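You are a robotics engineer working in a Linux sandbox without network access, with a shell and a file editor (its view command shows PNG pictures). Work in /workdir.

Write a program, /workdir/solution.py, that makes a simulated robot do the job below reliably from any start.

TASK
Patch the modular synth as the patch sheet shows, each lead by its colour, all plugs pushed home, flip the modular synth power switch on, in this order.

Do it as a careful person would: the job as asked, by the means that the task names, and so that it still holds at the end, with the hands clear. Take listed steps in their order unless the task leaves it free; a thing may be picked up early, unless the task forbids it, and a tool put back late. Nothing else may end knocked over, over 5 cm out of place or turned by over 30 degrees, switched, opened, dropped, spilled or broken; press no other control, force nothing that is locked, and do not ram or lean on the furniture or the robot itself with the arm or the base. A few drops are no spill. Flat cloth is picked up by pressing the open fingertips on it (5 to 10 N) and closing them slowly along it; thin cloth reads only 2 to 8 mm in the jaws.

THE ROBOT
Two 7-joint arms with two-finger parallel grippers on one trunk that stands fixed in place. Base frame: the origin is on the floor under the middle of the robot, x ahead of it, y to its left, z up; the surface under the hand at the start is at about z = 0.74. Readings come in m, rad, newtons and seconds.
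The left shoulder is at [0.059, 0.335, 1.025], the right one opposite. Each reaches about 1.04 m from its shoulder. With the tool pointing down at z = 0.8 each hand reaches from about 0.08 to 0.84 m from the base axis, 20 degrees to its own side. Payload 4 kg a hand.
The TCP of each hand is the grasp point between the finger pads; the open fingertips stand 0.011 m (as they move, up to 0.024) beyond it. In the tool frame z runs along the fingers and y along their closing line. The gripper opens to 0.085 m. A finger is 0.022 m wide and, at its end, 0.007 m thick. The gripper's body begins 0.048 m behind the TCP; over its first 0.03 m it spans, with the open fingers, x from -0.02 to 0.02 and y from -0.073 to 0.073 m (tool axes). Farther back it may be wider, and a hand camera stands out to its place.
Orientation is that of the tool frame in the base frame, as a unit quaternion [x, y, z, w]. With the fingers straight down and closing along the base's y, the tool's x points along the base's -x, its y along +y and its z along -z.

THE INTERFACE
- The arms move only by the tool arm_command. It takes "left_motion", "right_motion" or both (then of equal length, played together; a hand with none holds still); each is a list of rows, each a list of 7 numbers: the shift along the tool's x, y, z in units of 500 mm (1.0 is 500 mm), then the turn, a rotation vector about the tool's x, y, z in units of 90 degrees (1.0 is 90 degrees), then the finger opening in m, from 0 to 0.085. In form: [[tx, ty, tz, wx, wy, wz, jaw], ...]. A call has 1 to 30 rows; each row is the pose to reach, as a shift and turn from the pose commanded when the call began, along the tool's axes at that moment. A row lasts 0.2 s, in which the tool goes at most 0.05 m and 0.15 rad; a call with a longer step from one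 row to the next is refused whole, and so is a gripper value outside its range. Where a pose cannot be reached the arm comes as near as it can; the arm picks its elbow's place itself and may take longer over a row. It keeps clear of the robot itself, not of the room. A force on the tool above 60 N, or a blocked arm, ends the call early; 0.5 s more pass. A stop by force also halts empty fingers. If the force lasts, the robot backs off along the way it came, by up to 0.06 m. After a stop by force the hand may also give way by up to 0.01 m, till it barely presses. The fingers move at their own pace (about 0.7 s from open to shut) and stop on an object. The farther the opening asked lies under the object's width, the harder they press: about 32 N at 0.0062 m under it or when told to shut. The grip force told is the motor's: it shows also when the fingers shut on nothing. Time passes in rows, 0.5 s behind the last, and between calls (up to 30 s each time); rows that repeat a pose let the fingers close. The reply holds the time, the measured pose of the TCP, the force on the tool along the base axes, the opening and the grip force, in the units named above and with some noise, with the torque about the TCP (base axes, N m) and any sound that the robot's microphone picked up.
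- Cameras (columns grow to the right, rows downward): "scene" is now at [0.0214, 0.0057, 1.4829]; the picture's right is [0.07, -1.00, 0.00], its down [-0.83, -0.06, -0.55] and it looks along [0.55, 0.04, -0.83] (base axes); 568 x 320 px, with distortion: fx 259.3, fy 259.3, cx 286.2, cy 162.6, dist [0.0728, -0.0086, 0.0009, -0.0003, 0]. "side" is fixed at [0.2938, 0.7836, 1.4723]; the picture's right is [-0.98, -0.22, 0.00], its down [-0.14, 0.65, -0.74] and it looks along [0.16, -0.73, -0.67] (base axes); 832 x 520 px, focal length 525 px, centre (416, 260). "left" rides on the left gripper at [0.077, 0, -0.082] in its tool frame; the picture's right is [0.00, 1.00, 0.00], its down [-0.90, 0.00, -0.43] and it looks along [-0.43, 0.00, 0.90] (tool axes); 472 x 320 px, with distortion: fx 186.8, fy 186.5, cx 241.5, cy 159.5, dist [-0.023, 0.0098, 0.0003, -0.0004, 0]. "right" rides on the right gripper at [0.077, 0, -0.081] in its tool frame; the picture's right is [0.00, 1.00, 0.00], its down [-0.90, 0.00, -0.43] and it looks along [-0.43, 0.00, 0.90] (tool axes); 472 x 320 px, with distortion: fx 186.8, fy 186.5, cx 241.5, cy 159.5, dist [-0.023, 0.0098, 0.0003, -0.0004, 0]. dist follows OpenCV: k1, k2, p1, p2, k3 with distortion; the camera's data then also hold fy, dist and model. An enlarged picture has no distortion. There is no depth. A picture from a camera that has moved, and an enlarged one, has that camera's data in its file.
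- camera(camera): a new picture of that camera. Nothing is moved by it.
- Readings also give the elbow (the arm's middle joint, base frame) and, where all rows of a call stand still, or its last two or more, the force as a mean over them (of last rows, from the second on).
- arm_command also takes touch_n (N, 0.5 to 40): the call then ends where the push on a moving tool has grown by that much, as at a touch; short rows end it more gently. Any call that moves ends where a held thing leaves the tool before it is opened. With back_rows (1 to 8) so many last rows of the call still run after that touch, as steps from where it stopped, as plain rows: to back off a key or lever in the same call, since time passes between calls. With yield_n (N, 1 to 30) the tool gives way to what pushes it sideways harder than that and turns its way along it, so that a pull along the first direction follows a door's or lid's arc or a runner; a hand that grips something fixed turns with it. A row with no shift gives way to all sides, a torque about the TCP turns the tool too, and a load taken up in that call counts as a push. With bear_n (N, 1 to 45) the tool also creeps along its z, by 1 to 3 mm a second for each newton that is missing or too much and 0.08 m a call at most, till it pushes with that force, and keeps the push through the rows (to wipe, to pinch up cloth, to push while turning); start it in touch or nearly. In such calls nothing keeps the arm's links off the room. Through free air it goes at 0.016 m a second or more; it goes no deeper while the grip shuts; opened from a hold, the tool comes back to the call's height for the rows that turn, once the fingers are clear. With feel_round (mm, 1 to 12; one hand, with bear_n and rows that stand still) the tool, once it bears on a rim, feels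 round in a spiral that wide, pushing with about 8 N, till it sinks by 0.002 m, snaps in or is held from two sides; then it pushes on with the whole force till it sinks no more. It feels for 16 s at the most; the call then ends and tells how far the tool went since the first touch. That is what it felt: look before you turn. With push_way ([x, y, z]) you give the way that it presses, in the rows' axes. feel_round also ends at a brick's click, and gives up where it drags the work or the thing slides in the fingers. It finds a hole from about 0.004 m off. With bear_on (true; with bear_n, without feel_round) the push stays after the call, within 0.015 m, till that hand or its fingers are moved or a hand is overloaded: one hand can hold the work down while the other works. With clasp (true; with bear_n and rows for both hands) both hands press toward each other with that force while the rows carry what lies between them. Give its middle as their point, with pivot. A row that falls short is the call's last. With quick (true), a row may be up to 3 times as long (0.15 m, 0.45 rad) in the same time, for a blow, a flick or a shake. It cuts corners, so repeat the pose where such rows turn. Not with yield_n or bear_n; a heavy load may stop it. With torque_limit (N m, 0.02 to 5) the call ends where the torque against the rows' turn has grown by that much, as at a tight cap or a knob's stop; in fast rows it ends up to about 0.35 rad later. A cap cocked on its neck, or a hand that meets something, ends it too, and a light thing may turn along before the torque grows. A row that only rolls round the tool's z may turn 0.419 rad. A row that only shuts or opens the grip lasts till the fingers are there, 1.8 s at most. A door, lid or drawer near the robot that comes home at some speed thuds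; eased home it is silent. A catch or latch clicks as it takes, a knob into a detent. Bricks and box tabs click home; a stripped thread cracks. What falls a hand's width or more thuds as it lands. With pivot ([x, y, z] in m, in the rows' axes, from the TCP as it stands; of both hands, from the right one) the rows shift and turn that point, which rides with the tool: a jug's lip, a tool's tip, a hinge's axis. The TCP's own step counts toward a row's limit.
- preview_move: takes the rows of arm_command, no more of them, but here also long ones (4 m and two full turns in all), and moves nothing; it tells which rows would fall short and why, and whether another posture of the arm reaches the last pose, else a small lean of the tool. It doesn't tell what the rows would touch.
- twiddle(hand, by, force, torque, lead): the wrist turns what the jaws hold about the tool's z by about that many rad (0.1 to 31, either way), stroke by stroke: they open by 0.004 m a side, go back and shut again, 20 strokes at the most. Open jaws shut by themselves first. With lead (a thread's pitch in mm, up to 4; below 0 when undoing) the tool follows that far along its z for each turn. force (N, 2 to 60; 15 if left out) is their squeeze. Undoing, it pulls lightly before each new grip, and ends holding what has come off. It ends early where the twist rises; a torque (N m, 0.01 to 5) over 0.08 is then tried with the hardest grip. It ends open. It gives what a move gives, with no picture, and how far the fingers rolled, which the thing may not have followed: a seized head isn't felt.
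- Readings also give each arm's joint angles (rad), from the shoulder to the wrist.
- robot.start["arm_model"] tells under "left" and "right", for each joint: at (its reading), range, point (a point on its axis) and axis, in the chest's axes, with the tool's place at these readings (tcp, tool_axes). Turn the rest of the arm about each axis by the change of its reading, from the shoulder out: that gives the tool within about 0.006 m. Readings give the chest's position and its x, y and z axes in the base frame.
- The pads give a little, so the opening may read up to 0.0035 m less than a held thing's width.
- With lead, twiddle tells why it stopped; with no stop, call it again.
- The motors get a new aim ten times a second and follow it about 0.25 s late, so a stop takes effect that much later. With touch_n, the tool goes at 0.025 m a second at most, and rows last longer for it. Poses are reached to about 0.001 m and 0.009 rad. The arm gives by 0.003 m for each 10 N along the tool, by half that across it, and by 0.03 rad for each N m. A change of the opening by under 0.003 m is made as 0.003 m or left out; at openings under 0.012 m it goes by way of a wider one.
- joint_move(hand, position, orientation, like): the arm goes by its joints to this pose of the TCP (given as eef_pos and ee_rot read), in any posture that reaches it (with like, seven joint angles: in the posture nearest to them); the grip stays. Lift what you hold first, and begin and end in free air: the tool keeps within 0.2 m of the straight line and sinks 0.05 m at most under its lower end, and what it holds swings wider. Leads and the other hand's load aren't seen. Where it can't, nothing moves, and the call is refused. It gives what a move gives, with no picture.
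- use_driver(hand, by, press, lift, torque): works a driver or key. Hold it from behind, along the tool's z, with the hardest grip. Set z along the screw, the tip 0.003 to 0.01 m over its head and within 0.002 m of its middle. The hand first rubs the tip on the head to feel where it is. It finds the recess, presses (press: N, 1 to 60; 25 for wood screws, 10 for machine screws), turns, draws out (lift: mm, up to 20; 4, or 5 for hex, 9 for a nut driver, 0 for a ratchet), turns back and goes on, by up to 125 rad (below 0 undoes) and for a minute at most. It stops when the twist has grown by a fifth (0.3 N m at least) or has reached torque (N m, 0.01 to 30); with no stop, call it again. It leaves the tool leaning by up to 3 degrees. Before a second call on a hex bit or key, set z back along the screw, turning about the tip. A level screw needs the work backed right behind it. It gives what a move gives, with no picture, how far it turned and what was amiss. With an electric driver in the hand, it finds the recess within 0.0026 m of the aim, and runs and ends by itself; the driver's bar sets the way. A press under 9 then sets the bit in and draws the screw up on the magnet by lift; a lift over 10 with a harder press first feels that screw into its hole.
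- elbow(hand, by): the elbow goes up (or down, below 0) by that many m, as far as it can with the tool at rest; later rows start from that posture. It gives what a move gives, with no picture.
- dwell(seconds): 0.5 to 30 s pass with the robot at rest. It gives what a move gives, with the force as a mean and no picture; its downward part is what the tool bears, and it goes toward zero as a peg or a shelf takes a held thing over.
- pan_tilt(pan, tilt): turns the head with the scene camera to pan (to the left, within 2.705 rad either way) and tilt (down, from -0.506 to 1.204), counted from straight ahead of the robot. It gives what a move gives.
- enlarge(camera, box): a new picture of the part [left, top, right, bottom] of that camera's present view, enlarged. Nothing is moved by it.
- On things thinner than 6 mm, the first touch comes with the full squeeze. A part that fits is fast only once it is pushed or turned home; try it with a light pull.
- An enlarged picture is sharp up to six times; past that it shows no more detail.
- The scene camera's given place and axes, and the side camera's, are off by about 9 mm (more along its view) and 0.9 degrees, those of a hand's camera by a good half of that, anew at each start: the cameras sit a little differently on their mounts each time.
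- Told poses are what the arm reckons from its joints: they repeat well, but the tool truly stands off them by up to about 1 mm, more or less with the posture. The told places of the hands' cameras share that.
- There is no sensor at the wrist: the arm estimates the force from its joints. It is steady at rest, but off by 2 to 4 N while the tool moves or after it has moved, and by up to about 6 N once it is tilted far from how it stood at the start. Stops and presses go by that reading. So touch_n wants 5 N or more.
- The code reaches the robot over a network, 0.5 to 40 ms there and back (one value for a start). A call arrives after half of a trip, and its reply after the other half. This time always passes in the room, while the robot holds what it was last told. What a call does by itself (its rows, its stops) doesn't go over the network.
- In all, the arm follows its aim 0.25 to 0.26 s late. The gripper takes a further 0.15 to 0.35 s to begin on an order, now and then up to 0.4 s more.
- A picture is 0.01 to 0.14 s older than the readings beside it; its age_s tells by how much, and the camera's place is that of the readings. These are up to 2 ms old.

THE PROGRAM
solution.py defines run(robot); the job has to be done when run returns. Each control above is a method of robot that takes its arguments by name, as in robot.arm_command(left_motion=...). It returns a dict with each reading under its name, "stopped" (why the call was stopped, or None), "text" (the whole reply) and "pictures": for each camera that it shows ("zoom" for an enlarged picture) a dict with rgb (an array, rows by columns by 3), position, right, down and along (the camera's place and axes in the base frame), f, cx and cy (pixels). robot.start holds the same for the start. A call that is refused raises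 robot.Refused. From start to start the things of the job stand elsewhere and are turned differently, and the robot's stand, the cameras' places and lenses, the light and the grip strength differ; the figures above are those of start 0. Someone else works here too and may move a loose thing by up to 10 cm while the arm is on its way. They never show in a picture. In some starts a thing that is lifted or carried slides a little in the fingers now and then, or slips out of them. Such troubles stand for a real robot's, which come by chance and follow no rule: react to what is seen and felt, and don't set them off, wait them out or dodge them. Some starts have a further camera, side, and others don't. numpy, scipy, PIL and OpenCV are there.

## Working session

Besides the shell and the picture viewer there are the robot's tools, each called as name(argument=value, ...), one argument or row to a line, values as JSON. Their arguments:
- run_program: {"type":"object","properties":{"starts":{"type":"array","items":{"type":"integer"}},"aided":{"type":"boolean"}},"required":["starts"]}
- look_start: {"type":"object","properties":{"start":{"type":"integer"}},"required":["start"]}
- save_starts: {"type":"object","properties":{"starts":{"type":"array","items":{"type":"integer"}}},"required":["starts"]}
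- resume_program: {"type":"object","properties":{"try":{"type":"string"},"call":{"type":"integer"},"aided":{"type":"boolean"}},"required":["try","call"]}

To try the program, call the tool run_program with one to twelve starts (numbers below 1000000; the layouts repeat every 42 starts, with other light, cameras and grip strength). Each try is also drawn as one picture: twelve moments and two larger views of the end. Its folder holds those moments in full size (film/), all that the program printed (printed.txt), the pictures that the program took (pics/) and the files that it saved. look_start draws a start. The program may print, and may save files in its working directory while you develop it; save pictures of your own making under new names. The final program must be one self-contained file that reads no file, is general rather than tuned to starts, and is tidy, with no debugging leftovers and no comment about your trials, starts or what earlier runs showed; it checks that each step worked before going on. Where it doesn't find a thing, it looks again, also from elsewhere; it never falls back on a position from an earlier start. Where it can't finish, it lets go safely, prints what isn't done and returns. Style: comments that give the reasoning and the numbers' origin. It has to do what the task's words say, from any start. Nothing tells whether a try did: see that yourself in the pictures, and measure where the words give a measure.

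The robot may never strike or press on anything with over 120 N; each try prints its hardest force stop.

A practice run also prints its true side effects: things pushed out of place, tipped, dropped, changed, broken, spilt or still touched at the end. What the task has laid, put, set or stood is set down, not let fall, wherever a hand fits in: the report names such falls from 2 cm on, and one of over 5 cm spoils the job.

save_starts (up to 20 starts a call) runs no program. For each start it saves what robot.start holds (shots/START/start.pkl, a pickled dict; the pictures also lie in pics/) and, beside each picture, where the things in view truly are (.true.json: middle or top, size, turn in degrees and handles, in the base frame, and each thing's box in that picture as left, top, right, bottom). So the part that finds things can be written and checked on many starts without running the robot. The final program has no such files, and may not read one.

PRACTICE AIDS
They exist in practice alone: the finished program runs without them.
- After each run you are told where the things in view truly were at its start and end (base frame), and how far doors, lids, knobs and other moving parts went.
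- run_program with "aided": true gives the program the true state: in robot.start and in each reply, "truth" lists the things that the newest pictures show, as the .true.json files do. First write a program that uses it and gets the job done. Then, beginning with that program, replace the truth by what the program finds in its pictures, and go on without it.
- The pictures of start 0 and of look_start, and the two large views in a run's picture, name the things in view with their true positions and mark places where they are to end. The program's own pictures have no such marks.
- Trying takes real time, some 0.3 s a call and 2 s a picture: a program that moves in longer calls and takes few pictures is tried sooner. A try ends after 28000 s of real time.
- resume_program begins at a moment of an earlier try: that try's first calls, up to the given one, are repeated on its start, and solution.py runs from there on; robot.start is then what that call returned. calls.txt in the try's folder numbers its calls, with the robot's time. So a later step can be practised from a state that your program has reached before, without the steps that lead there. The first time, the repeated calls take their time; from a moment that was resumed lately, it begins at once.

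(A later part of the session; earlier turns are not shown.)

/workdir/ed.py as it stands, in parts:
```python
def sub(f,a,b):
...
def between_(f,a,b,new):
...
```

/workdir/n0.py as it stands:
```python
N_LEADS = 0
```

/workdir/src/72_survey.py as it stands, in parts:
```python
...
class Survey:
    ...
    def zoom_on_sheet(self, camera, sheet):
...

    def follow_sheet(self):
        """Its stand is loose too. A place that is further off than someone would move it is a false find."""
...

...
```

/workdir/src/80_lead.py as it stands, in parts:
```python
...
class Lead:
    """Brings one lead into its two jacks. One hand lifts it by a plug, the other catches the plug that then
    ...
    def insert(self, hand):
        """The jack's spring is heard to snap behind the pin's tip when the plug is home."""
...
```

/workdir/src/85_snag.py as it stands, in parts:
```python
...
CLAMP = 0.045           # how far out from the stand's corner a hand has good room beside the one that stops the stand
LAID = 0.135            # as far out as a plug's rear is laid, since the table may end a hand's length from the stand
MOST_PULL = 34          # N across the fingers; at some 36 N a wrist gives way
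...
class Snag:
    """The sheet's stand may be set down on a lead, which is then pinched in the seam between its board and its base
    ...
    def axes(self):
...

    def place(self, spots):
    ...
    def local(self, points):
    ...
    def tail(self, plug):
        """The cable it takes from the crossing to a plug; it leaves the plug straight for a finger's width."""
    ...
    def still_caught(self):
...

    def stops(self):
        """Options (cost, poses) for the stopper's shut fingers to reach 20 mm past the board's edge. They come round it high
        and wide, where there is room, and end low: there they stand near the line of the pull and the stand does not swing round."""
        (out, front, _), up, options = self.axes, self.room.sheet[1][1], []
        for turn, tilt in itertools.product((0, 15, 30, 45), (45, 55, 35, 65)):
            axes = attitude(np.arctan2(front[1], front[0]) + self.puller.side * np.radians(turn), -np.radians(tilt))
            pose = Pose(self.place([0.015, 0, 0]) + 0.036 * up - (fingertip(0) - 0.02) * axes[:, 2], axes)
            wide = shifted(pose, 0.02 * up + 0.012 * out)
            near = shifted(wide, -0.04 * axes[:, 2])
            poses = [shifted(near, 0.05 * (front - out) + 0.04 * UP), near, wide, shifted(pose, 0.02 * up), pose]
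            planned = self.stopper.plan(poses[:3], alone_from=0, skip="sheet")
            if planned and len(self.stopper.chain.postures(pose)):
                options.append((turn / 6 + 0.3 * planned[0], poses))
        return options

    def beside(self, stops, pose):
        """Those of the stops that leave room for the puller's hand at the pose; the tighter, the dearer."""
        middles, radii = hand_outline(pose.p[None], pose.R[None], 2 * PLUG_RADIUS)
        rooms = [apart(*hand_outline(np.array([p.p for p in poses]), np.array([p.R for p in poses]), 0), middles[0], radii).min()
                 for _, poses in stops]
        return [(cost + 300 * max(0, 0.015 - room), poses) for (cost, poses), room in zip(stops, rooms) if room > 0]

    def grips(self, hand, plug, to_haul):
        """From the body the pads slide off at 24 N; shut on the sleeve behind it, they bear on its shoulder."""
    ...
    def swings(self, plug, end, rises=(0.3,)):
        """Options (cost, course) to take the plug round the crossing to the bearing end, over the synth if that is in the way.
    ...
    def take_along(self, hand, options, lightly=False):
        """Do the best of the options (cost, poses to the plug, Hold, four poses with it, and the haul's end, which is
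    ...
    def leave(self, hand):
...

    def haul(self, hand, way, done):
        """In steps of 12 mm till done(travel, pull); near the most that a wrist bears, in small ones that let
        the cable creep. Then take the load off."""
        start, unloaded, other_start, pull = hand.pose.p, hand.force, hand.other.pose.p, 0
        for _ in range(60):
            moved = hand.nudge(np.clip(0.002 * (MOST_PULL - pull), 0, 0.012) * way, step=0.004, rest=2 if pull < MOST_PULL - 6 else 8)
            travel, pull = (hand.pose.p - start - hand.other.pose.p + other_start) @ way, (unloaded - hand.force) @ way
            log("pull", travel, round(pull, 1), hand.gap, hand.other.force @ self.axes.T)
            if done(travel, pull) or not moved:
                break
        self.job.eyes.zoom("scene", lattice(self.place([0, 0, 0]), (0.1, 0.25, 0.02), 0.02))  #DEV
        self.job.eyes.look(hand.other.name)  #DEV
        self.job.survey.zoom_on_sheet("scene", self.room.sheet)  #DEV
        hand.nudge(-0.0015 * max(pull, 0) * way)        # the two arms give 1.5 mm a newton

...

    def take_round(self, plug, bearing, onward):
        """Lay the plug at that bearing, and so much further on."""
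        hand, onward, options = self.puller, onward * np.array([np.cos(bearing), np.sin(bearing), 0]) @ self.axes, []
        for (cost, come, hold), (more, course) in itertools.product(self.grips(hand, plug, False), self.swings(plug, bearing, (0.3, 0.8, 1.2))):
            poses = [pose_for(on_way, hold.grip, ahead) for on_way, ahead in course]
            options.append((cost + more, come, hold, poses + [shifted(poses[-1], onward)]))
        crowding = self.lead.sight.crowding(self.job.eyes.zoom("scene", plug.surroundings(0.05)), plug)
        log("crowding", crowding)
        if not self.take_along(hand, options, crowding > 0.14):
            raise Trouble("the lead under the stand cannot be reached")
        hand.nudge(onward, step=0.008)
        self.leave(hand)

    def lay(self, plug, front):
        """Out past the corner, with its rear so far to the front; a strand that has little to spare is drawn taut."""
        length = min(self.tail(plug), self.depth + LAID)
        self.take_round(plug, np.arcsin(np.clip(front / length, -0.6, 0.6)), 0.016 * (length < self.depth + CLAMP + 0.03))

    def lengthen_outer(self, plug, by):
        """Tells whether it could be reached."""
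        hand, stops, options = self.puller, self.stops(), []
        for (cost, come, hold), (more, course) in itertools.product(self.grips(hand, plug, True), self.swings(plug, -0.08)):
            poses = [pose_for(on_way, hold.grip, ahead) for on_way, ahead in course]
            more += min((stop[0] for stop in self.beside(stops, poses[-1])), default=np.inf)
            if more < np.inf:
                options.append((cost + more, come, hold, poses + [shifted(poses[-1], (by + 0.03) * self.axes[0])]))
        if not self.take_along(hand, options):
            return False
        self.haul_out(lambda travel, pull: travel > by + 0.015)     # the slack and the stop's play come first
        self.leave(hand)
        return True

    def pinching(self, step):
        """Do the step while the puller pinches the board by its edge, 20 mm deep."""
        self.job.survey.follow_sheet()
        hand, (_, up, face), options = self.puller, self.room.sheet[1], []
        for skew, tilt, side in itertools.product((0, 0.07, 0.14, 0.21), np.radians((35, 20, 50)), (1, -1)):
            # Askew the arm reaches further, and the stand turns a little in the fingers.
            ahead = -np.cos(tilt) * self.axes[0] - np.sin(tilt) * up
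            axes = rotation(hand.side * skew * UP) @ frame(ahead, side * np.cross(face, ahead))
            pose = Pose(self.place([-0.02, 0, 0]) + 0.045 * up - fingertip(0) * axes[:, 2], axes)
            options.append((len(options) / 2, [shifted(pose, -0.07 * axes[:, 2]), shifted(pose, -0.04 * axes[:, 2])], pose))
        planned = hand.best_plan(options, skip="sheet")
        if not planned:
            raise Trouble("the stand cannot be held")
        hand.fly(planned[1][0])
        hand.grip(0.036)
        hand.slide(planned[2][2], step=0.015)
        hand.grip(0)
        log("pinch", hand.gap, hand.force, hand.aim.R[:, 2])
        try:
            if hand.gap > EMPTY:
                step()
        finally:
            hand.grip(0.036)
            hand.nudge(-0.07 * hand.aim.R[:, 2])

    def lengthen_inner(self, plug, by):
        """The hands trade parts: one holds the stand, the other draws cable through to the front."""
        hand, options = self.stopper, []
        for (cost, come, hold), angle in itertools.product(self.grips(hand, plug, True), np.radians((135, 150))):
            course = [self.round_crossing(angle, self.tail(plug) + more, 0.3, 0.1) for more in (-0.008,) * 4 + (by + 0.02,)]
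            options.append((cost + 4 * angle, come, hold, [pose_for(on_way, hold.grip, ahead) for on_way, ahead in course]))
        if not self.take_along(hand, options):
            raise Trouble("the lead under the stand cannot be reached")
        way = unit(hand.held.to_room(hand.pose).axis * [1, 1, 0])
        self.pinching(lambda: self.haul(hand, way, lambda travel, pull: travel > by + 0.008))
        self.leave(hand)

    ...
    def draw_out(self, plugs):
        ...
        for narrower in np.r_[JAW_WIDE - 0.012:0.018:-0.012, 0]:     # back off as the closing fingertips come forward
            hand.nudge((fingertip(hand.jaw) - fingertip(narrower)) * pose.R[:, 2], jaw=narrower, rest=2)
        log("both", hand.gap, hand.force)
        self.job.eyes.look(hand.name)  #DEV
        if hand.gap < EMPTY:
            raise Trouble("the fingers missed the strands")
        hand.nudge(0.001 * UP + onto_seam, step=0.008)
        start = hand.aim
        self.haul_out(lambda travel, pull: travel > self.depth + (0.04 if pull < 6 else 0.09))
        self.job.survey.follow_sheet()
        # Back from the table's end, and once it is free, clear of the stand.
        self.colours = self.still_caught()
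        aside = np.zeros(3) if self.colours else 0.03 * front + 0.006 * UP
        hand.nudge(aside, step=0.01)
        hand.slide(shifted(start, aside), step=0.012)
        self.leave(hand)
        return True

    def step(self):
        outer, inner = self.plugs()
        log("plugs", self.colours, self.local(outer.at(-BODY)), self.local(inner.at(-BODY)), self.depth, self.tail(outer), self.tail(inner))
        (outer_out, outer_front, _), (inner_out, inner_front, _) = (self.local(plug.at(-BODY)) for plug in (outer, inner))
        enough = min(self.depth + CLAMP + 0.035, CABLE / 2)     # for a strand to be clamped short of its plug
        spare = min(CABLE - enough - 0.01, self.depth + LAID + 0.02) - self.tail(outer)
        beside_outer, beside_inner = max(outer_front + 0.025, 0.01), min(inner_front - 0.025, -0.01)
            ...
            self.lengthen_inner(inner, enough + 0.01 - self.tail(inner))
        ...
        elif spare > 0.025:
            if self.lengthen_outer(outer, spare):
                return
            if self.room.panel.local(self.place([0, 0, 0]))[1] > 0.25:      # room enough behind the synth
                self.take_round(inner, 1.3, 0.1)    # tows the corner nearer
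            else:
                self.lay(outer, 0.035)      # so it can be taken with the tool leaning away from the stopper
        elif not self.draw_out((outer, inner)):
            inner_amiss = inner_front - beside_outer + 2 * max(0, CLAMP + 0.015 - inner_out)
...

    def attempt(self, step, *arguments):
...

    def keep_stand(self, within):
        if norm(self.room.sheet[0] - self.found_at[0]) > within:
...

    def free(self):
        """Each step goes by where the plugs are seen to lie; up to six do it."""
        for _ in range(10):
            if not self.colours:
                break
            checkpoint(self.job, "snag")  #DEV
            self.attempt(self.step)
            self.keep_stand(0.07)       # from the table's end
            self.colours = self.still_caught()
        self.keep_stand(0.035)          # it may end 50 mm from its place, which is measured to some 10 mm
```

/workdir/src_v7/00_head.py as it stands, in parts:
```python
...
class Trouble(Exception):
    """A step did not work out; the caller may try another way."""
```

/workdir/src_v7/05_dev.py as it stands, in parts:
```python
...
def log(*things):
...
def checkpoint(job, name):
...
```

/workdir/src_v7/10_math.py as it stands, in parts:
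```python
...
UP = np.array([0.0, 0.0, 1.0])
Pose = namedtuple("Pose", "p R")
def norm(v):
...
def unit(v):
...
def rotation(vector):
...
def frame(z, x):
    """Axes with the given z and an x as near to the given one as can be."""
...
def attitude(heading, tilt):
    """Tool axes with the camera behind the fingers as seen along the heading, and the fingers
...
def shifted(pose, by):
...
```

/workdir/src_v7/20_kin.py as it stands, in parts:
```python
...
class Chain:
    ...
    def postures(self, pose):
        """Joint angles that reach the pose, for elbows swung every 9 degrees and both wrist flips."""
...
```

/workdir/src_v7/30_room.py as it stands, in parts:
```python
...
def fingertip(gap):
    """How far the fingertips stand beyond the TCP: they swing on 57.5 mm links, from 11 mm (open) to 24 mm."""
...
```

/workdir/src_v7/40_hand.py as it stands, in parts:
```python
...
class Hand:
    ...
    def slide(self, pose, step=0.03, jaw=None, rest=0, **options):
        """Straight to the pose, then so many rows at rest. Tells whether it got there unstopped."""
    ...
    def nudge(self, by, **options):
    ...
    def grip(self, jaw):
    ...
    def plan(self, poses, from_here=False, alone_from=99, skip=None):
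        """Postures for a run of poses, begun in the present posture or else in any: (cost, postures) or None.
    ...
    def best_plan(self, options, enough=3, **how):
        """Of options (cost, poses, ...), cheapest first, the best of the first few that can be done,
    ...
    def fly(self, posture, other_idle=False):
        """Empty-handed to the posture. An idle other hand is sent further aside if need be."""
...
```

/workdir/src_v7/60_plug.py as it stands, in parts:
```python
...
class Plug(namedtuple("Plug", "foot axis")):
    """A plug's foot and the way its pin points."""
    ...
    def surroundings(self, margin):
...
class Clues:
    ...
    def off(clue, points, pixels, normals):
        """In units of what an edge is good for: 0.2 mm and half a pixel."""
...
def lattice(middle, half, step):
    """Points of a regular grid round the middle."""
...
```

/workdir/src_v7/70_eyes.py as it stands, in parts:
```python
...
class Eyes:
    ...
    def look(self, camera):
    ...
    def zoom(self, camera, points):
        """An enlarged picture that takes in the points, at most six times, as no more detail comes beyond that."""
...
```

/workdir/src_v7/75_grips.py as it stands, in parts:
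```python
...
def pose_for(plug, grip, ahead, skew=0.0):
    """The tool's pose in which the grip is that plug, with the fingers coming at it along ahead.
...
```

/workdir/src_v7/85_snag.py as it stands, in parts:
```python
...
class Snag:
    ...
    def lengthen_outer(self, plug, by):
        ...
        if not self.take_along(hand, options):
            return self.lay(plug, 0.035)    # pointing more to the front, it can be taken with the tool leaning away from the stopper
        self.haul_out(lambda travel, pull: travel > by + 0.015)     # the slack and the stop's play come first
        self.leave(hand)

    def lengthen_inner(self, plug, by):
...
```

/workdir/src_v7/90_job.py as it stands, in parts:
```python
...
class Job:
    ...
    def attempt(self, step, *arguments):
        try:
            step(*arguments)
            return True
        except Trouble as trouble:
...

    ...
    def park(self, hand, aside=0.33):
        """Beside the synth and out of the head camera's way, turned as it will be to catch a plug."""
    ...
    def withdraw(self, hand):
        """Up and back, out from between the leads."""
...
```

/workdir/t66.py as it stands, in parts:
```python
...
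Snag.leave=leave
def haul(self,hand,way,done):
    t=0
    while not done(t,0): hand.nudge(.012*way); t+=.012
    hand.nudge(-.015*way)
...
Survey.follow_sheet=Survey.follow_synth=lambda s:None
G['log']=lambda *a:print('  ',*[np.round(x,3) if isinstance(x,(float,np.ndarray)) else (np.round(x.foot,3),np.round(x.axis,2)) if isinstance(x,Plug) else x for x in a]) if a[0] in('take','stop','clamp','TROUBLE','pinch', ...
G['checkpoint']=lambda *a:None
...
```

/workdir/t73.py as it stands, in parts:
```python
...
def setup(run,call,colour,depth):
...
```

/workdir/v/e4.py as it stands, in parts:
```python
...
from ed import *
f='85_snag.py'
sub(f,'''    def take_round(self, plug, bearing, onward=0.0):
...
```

View /workdir/v/b.png

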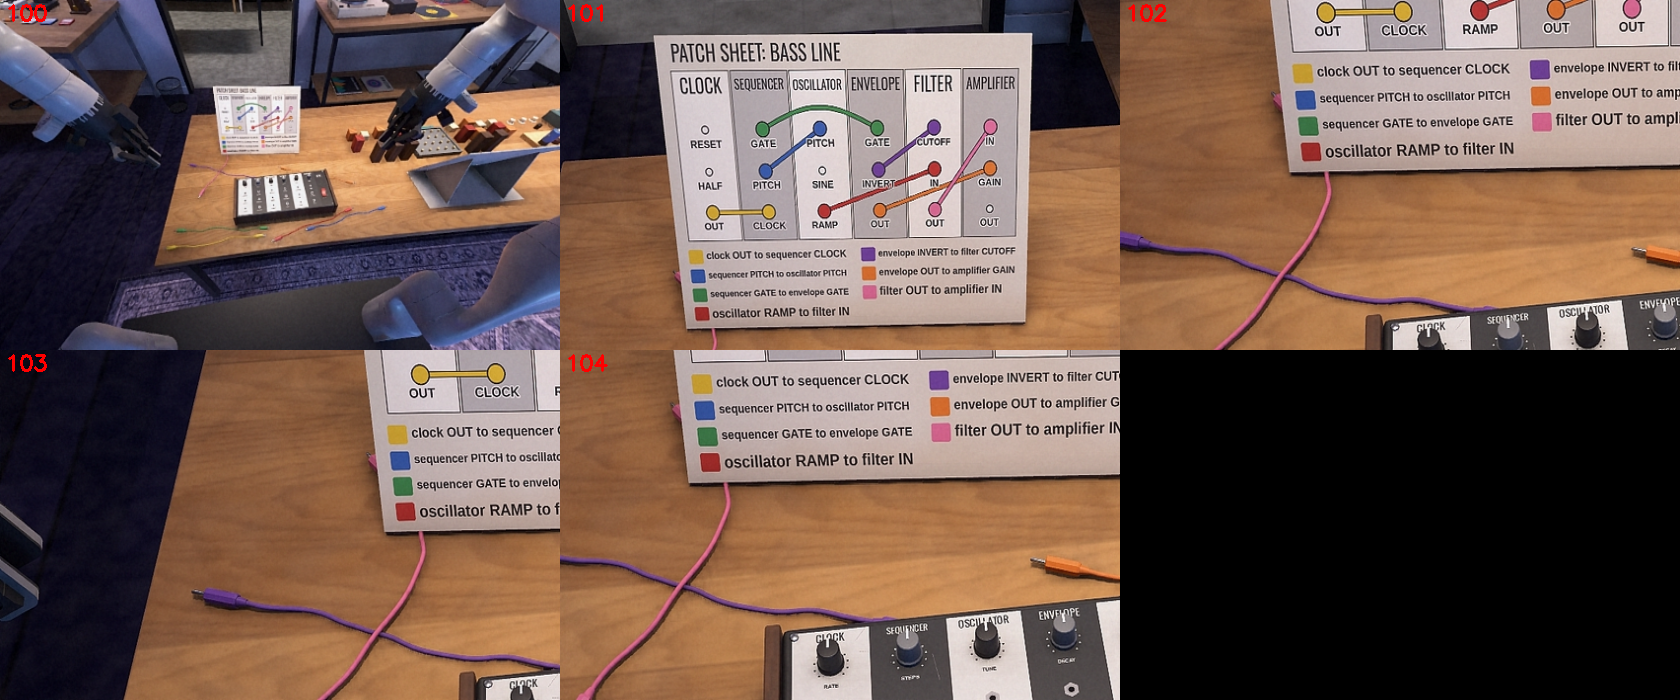

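View /workdir/v/a.png

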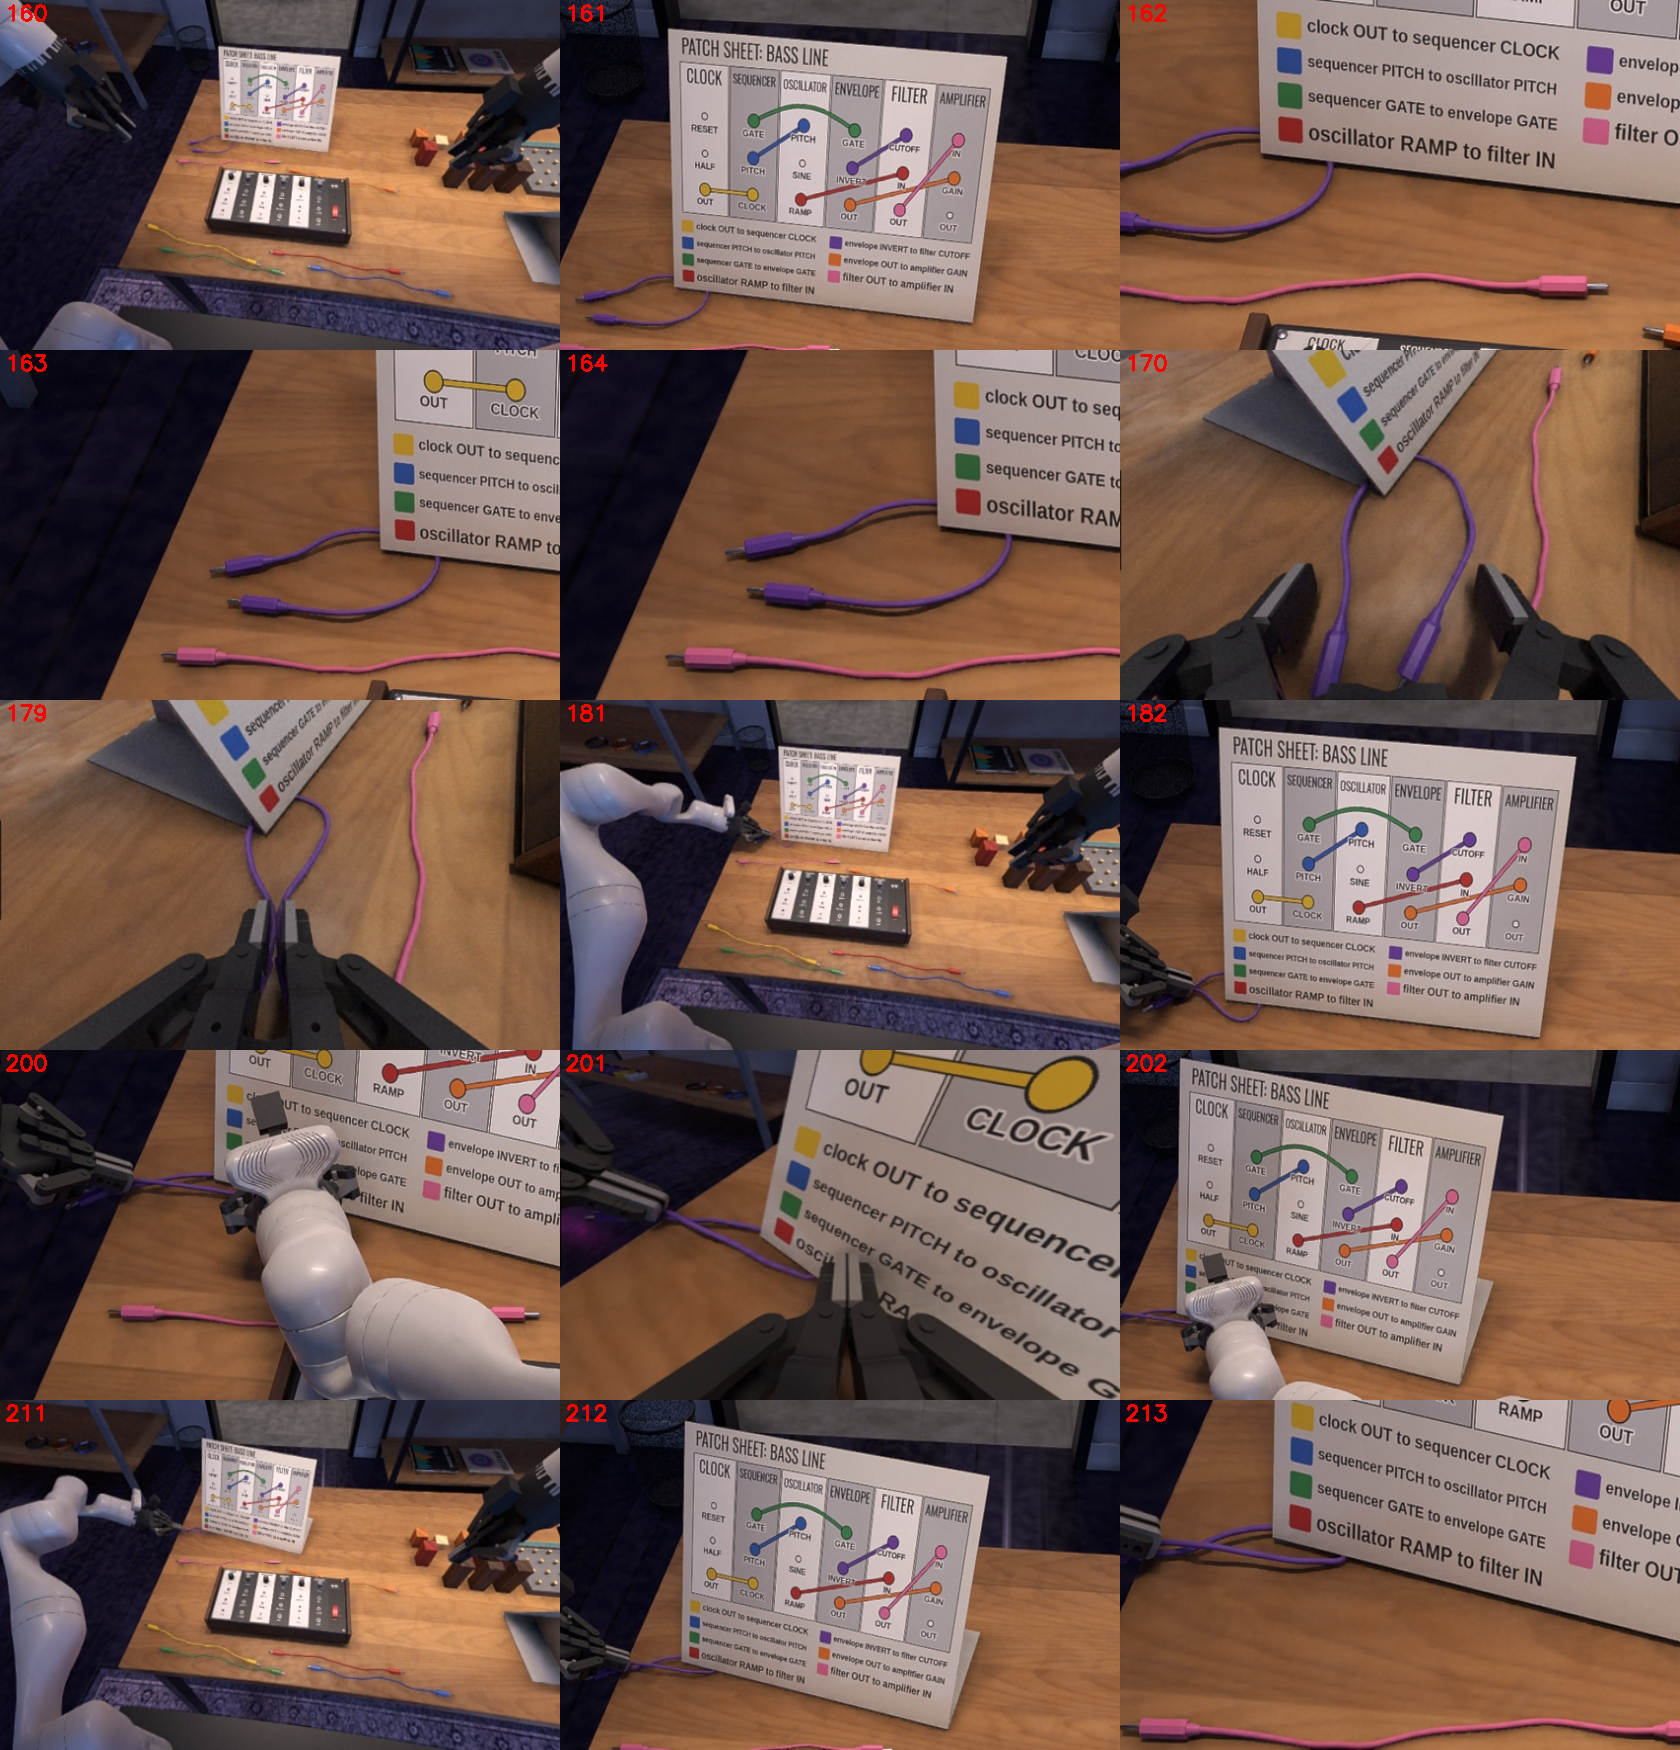

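```bash
cd /workdir && export OMP_NUM_THREADS=1; cat > t79.py <<'EOF'
from t73 import *
G=Snag.free.__globals__
G['log']=lambda *a:print('       ',*[np.round(x,2) if isinstance(x,(float,np.ndarray)) else x for x in a if not isinstance(x,Plug)]) if a[0] in('take',) else None
class Done(Exception): pass
def take(self,posture,hold,*a): raise Done
Lead.take=take
for a in (('057_start3',47,'pink',.035),('057_start38',48,'purple',.047),('056_start8',46,'pink',.016),('057_start19',46,'pink',.04),('057_start23',47,'pink',.087)):
  F,j,S,P=setup(*a); P.sort(key=S.bearing); foot,axes=j.room.sheet; corner=S.place([0,0,0]); front=S.axes[1]; p0=P[0]
  loc=S.local(p0.foot),p0.axis@S.axes.T
  print(a,'corner',corner.round(3),'out',S.axes[0].round(2),'panel-local',j.room.panel.local(corner).round(3),j.room.panel.local(S.place([-.42,0,0])).round(3))
  for d in (0,.05,.09,.13) if a[0][-2:] in('t3','38') else (0,):
    T=rotation(d/.45*UP); j.room.sheet=(corner+d*front+T@(foot-corner),axes@T.T)
    st=S.stops(); print('  ',d,'stops',sorted(round(float(s[0]),1) for s in st)[:6])
    if a[0][-2:] in('t3','38'):
      p=Plug(S.place(loc[0]),loc[1]@S.axes)
      try: S.lengthen_outer(p,.06)
      except Done: pass
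      if d==0:
        j.eyes.zoom=j.eyes.zoom
        try: S.take_round(p,1.3,.1)
        except Done: pass
        except Trouble: print('no tow')
EOF
python t79.py 2>&1 | tail -60
```

```text
('057_start3', 47, 'pink', 0.035) corner [0.817 0.214 0.742] out [ 0.14  0.99 -0.  ] panel-local [-0.246  0.319 -0.059] [ 0.17   0.262 -0.059]
   0 stops [5.6, 5.8]
        take left 8.77 [ 0.28 -0.1  -0.96] 0 0.02 [ 0.29 -0.04 -0.96]
   0.05 stops [3.0, 3.0, 5.4, 5.4, 5.5]
        take left 21.91 [ 0.  0. -1.] -0.55 0.03 [ 0.27 -0.77 -0.58]
   0.09 stops [0.6, 0.6, 2.9, 2.9, 2.9, 5.4]
        take left 17.84 [ 0.  0. -1.] -0.3 0.03 [ 0.18 -0.75 -0.63]
   0.13 stops [0.4, 0.4, 0.4, 2.8, 2.8, 2.8]
        take left 12.82 [ 0.  0. -1.] 0 0.02 [ 0.06 -0.76 -0.64]
('057_start38', 48, 'purple', 0.047) corner [0.706 0.315 0.744] out [-0.07  1.   -0.  ] panel-local [-0.192  0.236 -0.059] [ 0.227  0.271 -0.059]
   0 stops [3.1, 3.5, 5.5, 5.5]
        take left 19.33 [ 0.  0. -1.] 0 0.02 [-0.   -0.42 -0.91]
no tow
   0.05 stops [0.6, 0.7, 2.9, 5.4, 5.4]
        take left 13.2 [-0.  0. -1.] 0 0.02 [ 0.08 -0.76 -0.64]
   0.09 stops [0.4, 2.8, 2.9, 5.3, 5.4]
        take left 11.61 [-0.  0. -1.] 0 0.02 [ 0.15 -0.75 -0.64]
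   0.13 stops [0.3, 0.4, 2.8, 2.8, 5.3]
        take left 11.25 [-0.  0. -1.] 0 0.02 [ 0.21 -0.74 -0.64]
('056_start8', 46, 'pink', 0.016) corner [0.724 0.104 0.742] out [-0.21  0.98 -0.  ] panel-local [-0.149  0.204 -0.059] [ 0.256  0.317 -0.059]
   0 stops [0.2, 0.2, 0.2, 2.7, 2.7, 2.7]
('057_start19', 46, 'pink', 0.04) corner [ 0.659 -0.011  0.742] out [-0.15  0.99 -0.  ] panel-local [-0.024  0.262 -0.059] [ 0.392  0.318 -0.059]
   0 stops [0.2, 0.2, 0.2, 0.2, 2.7, 2.7]
('057_start23', 47, 'pink', 0.087) corner [0.733 0.179 0.742] out [-0.09  1.   -0.  ] panel-local [-0.144  0.213 -0.059] [ 0.271  0.276 -0.059]
   0 stops [0.4, 0.4, 2.8, 2.8, 2.9, 5.3]
```

```bash
cd /workdir && export OMP_NUM_THREADS=1; cat > t80.py <<'EOF'
from t73 import *
G=Snag.free.__globals__
G['log']=lambda *a:print('       ',*[np.round(x,2) if isinstance(x,(float,np.ndarray)) else x for x in a if not isinstance(x,Plug)]) if a[0] in('take',) else None
class Done(Exception): pass
def take(self,posture,hold,*a): raise Done
Lead.take=take
def pinches(S):
    hand=S.puller; _,up,face=S.room.sheet[1]; r={}
    for skew in (0,.1,.2,.3,.4,.5,.6):
        r[skew]=''
        for tilt,side in itertools.product(np.radians((20,35,50,65)),(1,-1)):
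            ahead=-np.cos(tilt)*S.axes[0]-np.sin(tilt)*up; axes=rotation(hand.side*skew*UP)@frame(ahead,side*np.cross(face,ahead))
            pose=Pose(S.place([-.02,0,0])+.045*up-fingertip(0)*axes[:,2],axes)
            r[skew]+='#' if hand.plan([shifted(pose,-.07*axes[:,2]),shifted(pose,-.04*axes[:,2])],skip='sheet') else '.'
    return r
for a in (('057_start3',47,'pink',.035),('057_start38',48,'purple',.047),('057_start38',163,'purple',.047)):
  F,j,S,P=setup(*a); P.sort(key=S.bearing); foot,axes=j.room.sheet; corner=S.place([0,0,0]); out,front,_=S.axes; p0=P[0]
  loc=S.local(p0.foot),p0.axis@S.axes.T
  print(a,'corner',corner.round(3),'out',S.axes[0].round(2)); print(pinches(S))
  if a[1]>100:
    j.room.sheet=(foot+.1*out,axes); print(pinches(S)); continue
  for i,d,yaw in ((.06,0,0),(.06,.03,.15),(.06,.05,.2),(.03,.05,.2),(.03,.08,.3),(.1,.03,.15)):
    T=rotation(yaw*UP); j.room.sheet=(corner+d*front-i*out+T@(foot-corner),axes@T.T)
    st=S.stops(); print('  ',i,d,yaw,'middle moved',round(norm(j.room.sheet[0]-foot),3),'stops',sorted(round(float(s[0]),1) for s in st)[:6])
    p=Plug(S.place(loc[0]),loc[1]@S.axes)
    try: S.lengthen_outer(p,.06)
    except Done: pass
EOF
python t80.py 2>&1 | tail -60
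```

```text
('057_start3', 47, 'pink', 0.035) corner [0.817 0.214 0.742] out [ 0.14  0.99 -0.  ]
{0: '........', 0.1: '........', 0.2: '........', 0.3: '........', 0.4: '........', 0.5: '........', 0.6: '#.......'}
   0.06 0 0 middle moved 0.06 stops [3.0, 3.0, 5.4, 5.4, 5.5]
   0.06 0.03 0.15 middle moved 0.058 stops [0.5, 0.5, 2.9, 2.9, 2.9, 5.4]
        take left 21.26 [ 0.  0. -1.] -0.55 0.03 [ 0.3  -0.76 -0.58]
   0.06 0.05 0.2 middle moved 0.056 stops [0.4, 0.4, 0.4, 2.8, 2.9, 2.9]
        take left 20.03 [ 0.  0. -1.] -0.3 0.03 [ 0.34 -0.74 -0.58]
   0.03 0.05 0.2 middle moved 0.027 stops [0.5, 0.5, 2.9, 2.9, 2.9, 5.4]
        take left 20.41 [ 0.  0. -1.] -0.3 0.03 [ 0.34 -0.74 -0.58]
   0.03 0.08 0.3 middle moved 0.027 stops [0.4, 0.4, 0.4, 2.8, 2.8, 2.8]
        take left 16.9 [ 0.  0. -1.] -0.3 0.03 [ 0.26 -0.73 -0.63]
   0.1 0.03 0.15 middle moved 0.098 stops [0.4, 0.4, 0.4, 2.8, 2.8, 2.8]
        take left 20.88 [ 0.  0. -1.] -0.55 0.03 [ 0.3  -0.76 -0.58]
('057_start38', 48, 'purple', 0.047) corner [0.706 0.315 0.744] out [-0.07  1.   -0.  ]
{0: '........', 0.1: '........', 0.2: '#.......', 0.3: '#.##....', 0.4: '#.##....', 0.5: '#.####..', 0.6: '#.####..'}
   0.06 0 0 middle moved 0.06 stops [0.6, 0.9, 2.9, 2.9, 2.9, 5.4]
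        take left 17.95 [ 0.  0. -1.] -0.3 0.03 [ 0.19 -0.75 -0.63]
   0.06 0.03 0.15 middle moved 0.058 stops [0.4, 0.4, 2.8, 2.8, 2.9, 5.3]
        take left 12.11 [-0.  0. -1.] 0 0.02 [ 0.11 -0.76 -0.64]
   0.06 0.05 0.2 middle moved 0.056 stops [0.4, 0.5, 2.8, 2.8, 2.8, 5.3]
        take left 11.6 [-0.  0. -1.] 0 0.02 [ 0.15 -0.75 -0.64]
   0.03 0.05 0.2 middle moved 0.027 stops [0.4, 2.8, 2.8, 3.0, 5.3, 5.3]
        take left 11.78 [-0.  0. -1.] 0 0.02 [ 0.15 -0.75 -0.64]
   0.03 0.08 0.3 middle moved 0.027 stops [0.3, 0.4, 2.8, 2.8, 5.3, 5.3]
        take left 11.28 [-0.  0. -1.] 0 0.02 [ 0.22 -0.73 -0.64]
   0.1 0.03 0.15 middle moved 0.098 stops [0.3, 0.3, 0.4, 2.8, 2.8, 2.8]
        take left 11.82 [-0.  0. -1.] 0 0.02 [ 0.11 -0.76 -0.64]
('057_start38', 163, 'purple', 0.047) corner [0.73  0.335 0.744] out [ 0.05  1.   -0.  ]
{0: '........', 0.1: '........', 0.2: '........', 0.3: '........', 0.4: '#.......', 0.5: '#.##....', 0.6: '#.##....'}
{0: '........', 0.1: '........', 0.2: '........', 0.3: '........', 0.4: '........', 0.5: '........', 0.6: '#.......'}
```

```bash
cd /workdir && cat > v/e5.py <<'EOF'
import sys; sys.path.insert(0,'/workdir')
from ed import *
f='85_snag.py'
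between_(f,'''    def stops(self):''','''    def beside(self''','''    def at_edge(self, hand, turns):
        """Options (cost, poses) for shut fingers to reach 20 mm past the board's edge, turned outwards by so many degrees. They come round
        it high and wide, where there is room, and end low: there they stand near the line of the pull and the stand does not swing round."""
        (out, front, _), up, options = self.axes, self.room.sheet[1][1], []
        for (rank, turn), tilt in itertools.product(enumerate(turns), (45, 55, 35, 65)):
            axes = attitude(np.arctan2(front[1], front[0]) + self.puller.side * np.radians(turn), -np.radians(tilt))
            pose = Pose(self.place([0.015, 0, 0]) + 0.036 * up - (fingertip(0) - 0.02) * axes[:, 2], axes)
            wide = shifted(pose, 0.02 * up + 0.012 * out)
            near = shifted(wide, -0.04 * axes[:, 2])
            poses = [shifted(near, 0.05 * (front - out) + 0.04 * UP), near, wide, shifted(pose, 0.02 * up), pose]
            planned = hand.plan(poses[:3], alone_from=0, skip="sheet")
            if planned and len(hand.chain.postures(pose)):
                options.append((2.5 * rank + 0.3 * planned[0], poses))
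        return options

    def stops(self):
        """Turned outwards the stopper reaches further, but the edge may ramp off its fingers."""
        return self.at_edge(self.stopper, (0, 15, 30, 45))

''')
between_(f,'''    def haul(self''','''    def take_round(self''','''    def haul(self, hand, way, far):
        """So far, in steps of 12 mm; near the most that a wrist bears, in small ones that let the cable creep. Then take the load off.
        Once the other hand bears nothing, the cable is free or the stand has got away: two more steps will do."""
        hands, pull, most, idle = (hand, hand.other), 0, 0, 0
        places, forces = np.array([each.pose.p for each in hands]), np.array([each.force for each in hands])
        for _ in range(60):
            moved = hand.nudge(np.clip(0.002 * (MOST_PULL - pull), 0, 0.012) * way, step=0.004, rest=2 if pull < MOST_PULL - 6 else 8)
            travel = [1, -1] @ ([each.pose.p for each in hands] - places) @ way
            pull, borne = ([each.force for each in hands] - forces) @ way * [-1, 1]
            most = max(most, borne)
            idle += borne < 1.5 and (most > 7 or travel > 0.05)
            log("pull", travel, round(pull, 1), hand.gap, hand.other.force @ self.axes.T)
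            if travel > far or idle > 2 or not moved:
                break
        self.job.eyes.zoom("scene", lattice(self.place([0, 0, 0]), (0.1, 0.25, 0.02), 0.02))  #DEV
        self.job.eyes.look(hand.other.name)  #DEV
        self.job.survey.zoom_on_sheet("scene", self.room.sheet)  #DEV
        hand.nudge(-0.0015 * max(pull, 0) * way)        # the two arms give 1.5 mm a newton

    def while_at_edge(self, hand, options, step, *arguments):
        planned = hand.best_plan([(cost, poses[:3], poses) for cost, poses in options], 1, alone_from=1, skip="sheet")
        if not planned:
            raise Trouble("the stand's edge cannot be reached")
        poses = planned[2][2]
        log("stop", hand.name, planned[2][0], poses[-1].R[:, 2] @ self.axes.T)
        hand.fly(planned[1][0])
        hand.grip(0)
        for pose in poses[1:]:
            hand.slide(pose, step=0.012)
        checkpoint(self.job, "stopped")  #DEV
        try:
            step(*arguments)
        finally:
            moved = hand.aim.p - poses[-1].p
            for pose in poses[-2::-1]:
                hand.slide(shifted(pose, moved), step=0.015)
            self.job.withdraw(hand)
            self.job.park(hand)

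    def haul_out(self, far):
        """The puller hauls along the seam, a little backwards to stay clear of it, while the other hand stops the board."""
        self.job.survey.follow_sheet()
        stops = self.beside(self.stops(), self.puller.pose)
        self.while_at_edge(self.stopper, stops, self.haul, self.puller, unit([1, -0.04, 0]) @ self.axes, far)

    def push_corner(self, by):
        """Inwards and to the front, the reverse of how a haul shifts it. The fingers begin 8 mm off the edge."""
        hand = self.puller
        log("shove", by @ self.axes.T)
        self.while_at_edge(hand, self.at_edge(hand, (-30, -15, -45, 0)), lambda: hand.nudge(by - 0.008 * self.axes[0], touch_n=15))

''')
between_(f,'''    def take_round(self''','''    def lengthen_outer(self''','''    def lay(self, plug, front):
        """Out past the corner, with its rear so far to the front; a strand that has little to spare is drawn taut."""
        hand, length, options = self.puller, min(self.tail(plug), self.depth + LAID), []
        bearing = np.arcsin(np.clip(front / length, -0.6, 0.6))
        taut = 0.016 * (length < self.depth + CLAMP + 0.03) * np.array([np.cos(bearing), np.sin(bearing), 0]) @ self.axes
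        for (cost, come, hold), (more, course) in itertools.product(self.grips(hand, plug, False), self.swings(plug, bearing, (0.3, 0.8, 1.2))):
            poses = [pose_for(on_way, hold.grip, ahead) for on_way, ahead in course]
            options.append((cost + more, come, hold, poses + [shifted(poses[-1], taut)]))
        crowding = self.lead.sight.crowding(self.job.eyes.zoom("scene", plug.surroundings(0.05)), plug)
        log("crowding", crowding)
        if not self.take_along(hand, options, crowding > 0.14):
            raise Trouble("the lead under the stand cannot be reached")
        hand.nudge(taut, step=0.008)
        self.leave(hand)

''')
sub(f,'''        """Tells whether it could be reached."""
''','')
sub(f,'''            return False
        self.haul_out(lambda travel, pull: travel > by + 0.015)     # the slack and the stop's play come first
        self.leave(hand)
        return True
''','''            return self.lay(plug, 0.035)    # pointing more to the front, it can be taken with the tool leaning away from the stopper
        self.haul_out(by + 0.015)       # the slack and the stop's play come first
        self.leave(hand)
''')
sub(f,'''        self.pinching(lambda: self.haul(hand, way, lambda travel, pull: travel > by + 0.008))
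''','''        self.while_pinching(self.haul, hand, way, by + 0.008)
''')
sub(f,'''    def pinching(self, step):
        """Do the step while the puller pinches the board by its edge, 20 mm deep."""
''','''    def while_pinching(self, step, *arguments):
        """The puller takes the board by its edge, 20 mm deep."""
''')
sub(f,'''                step()
''','''                step(*arguments)
''')
sub(f,'''itertools.product((0, 0.07, 0.14, 0.21), np.radians((35, 20, 50)), (1, -1)):''','''itertools.product((0, 0.07, 0.14, 0.21, 0.3), np.radians((35, 20, 50)), (1, -1)):''')
sub(f,'''self.haul_out(lambda travel, pull: travel > self.depth + (0.04 if pull < 6 else 0.09))''','''self.haul_out(self.depth + 0.09)''')
sub(f,'''0.03 * front + 0.006 * UP''','''0.045 * front + 0.012 * UP''')
sub(f,'''        hand.slide(shifted(start, aside), step=0.012)
''','''        hand.slide(shifted(start, aside * [1, 1, 0]), step=0.012)
''')
sub(f,'''            if self.lengthen_outer(outer, spare):
                return
            if self.room.panel.local(self.place([0, 0, 0]))[1] > 0.25:      # room enough behind the synth
                self.take_round(inner, 1.3, 0.1)    # tows the corner nearer
            else:
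                self.lay(outer, 0.035)      # so it can be taken with the tool leaning away from the stopper
''','''            self.lengthen_outer(outer, spare)
''')
between_(f,'''    def keep_stand(self''',None,'''    def free(self):
        """Each step goes by where the plugs are seen to lie; up to six do it. Where the corner is too far off for the stopper to
        stand square to it, it is brought nearer, mostly by turning the stand, and as far as there is room behind the synth."""
        if not self.colours:
            return
        self.room.berth, corner = 0, self.place([0, 0, 0])
        if min((cost for cost, _ in self.stops()), default=np.inf) > 2:
            corner = self.place([-0.04, np.clip(self.room.panel.local(corner)[1] - 0.2, 0, 0.055), 0])
        for _ in range(9):
            way = corner - self.place([0, 0, 0])
            if norm(way) > 0.03 and way @ self.axes[0] < -0.4 * norm(way):
                self.attempt(self.push_corner, way)
            self.colours = self.still_caught()
            if not self.colours:
                break
            checkpoint(self.job, "snag")  #DEV
            self.attempt(self.step)
        self.colours = self.still_caught()
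        if norm(self.room.sheet[0] - self.found_at[0]) > 0.04:      # it may end 50 mm from its place
            self.attempt(self.while_pinching, self.put_back)


''')
EOF
python v/e5.py && ./build.sh n0.py && sed -n '/    def attempt/,$p' src/85_snag.py | head -14; grep -n "berth" src/*.py
```

```text
    def attempt(self, step, *arguments):
        self.room.berth = 0
        if not self.job.attempt(step, *arguments):
            for hand in self.job.hands.values():
                hand.held = None
            self.job.collect_hands()
        self.job.clear_hands()
        self.room.berth = SHEET_BERTH
        self.job.survey.follow_sheet()

    def free(self):
        """Each step goes by where the plugs are seen to lie; up to six do it. Where the corner is too far off for the stopper to
        stand square to it, it is brought nearer, mostly by turning the stand, and as far as there is room behind the synth."""
        if not self.colours:
src/30_room.py:74:        self.berth = SHEET_BERTH
src/30_room.py:103:            room = np.minimum(room, stand + (0.012 if skip == "sheet" else -self.berth))
src/85_snag.py:374:        self.room.berth = 0
src/85_snag.py:380:        self.room.berth = SHEET_BERTH
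src/85_snag.py:388:        self.room.berth, corner = 0, self.place([0, 0, 0])
```

```bash
cd /workdir && python - <<'EOF'
from ed import *
sub('85_snag.py','''        self.room.berth, corner = 0, self.place([0, 0, 0])
''','''        corner = self.place([0, 0, 0])
''')
EOF
./build.sh n0.py; export OMP_NUM_THREADS=1; sed -i 's/^def haul(self,hand,way,done):/def haul(self,hand,way,far):/; s/while not done(t,0)/while t<far/' t66.py; sed -i "s/'pinch','plugs')/'pinch','plugs','shove')/" t66.py; python t66.py 38 2>&1 | cut -c1-130 | head -14; cat sg.py
```

```text
== 38
   shove [-0.04   0.036  0.   ]
   stop left 0.188 [-0.287 -0.497 -0.819]
   plugs ['pink'] [ 0.04  -0.025  0.004] [-0.255  0.055  0.004] 0.048 0.092 0.214
   take left 3.357 (array([0.016, 0.   , 0.032]), array([0.91, 0.  , 0.42])) [ 0.  0. -1.] 0 0.022 [-0.054  0.419 -0.906]
   shove [-0.04   0.036  0.   ]
   stop left 0.188 [-0.287 -0.497 -0.819]
   plugs ['pink'] [ 0.04  -0.025  0.004] [0.135 0.01  0.004] 0.048 0.092 0.183
   take left 17.11 (array([0.016, 0.   , 0.017]), array([ 0.91,  0.  , -0.42])) [-0. -0. -1.] 0 0.022 [-0.002 -0.423 -0.906]
   stop right 7.27 [ 0.235 -0.875 -0.423]
   shove [-0.04   0.036  0.   ]
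   stop left 0.167 [-0.287 -0.497 -0.819]
   plugs ['pink'] [ 0.104 -0.009  0.004] [0.089 0.007 0.004] 0.048 0.153 0.137
   clamp 4.519 [0.064 0.004 0.014] [ 0.048 -0.642 -0.765]
import sys,re
# sg.py RUN.. : condensed snag log
for run in sys.argv[1:]:
  out=''
  for l in open(f'runs/{run}/log.txt').read().split('\n'):
    w=l.split()
    if len(w)<4: continue
    k=w[3]; rest=l.split(']',1)[1].strip()
    if k=='pull': out+=f' {float(w[4])*1e3:.0f}:{float(w[5]):.0f}'
    elif k in('crossing','plugs','TROUBLE','sheet','gap','pinch','STOPPED','clamp','both','stop','take','emerging','HEARD') or k=='=====':
        t=re.sub(r'\s+',' ',re.sub(r'Plug\(.*?\)\)','',rest)); t=re.sub(r'(\.\d\d\d)\d+',r'\1',t)
        if k=='sheet' and max(abs(float(x)) for x in re.findall(r'-?\d+\.?\d*',t))<2.5 or k in('gap','crossing'): continue
        if k=='sheet': t=re.sub(r'(\d)\.\d*',r'\1',t)
        if k=='emerging': t=re.sub(r"'\w+': 0\.0[,}] ?",'',t)
        out+=f'\n{w[1]} '+t[:120]
  print(run+out)
```

```bash
cd /workdir && sed -i "s/'emerging','HEARD')/'emerging','HEARD','shove')/" sg.py
```

```text
(no output)
```

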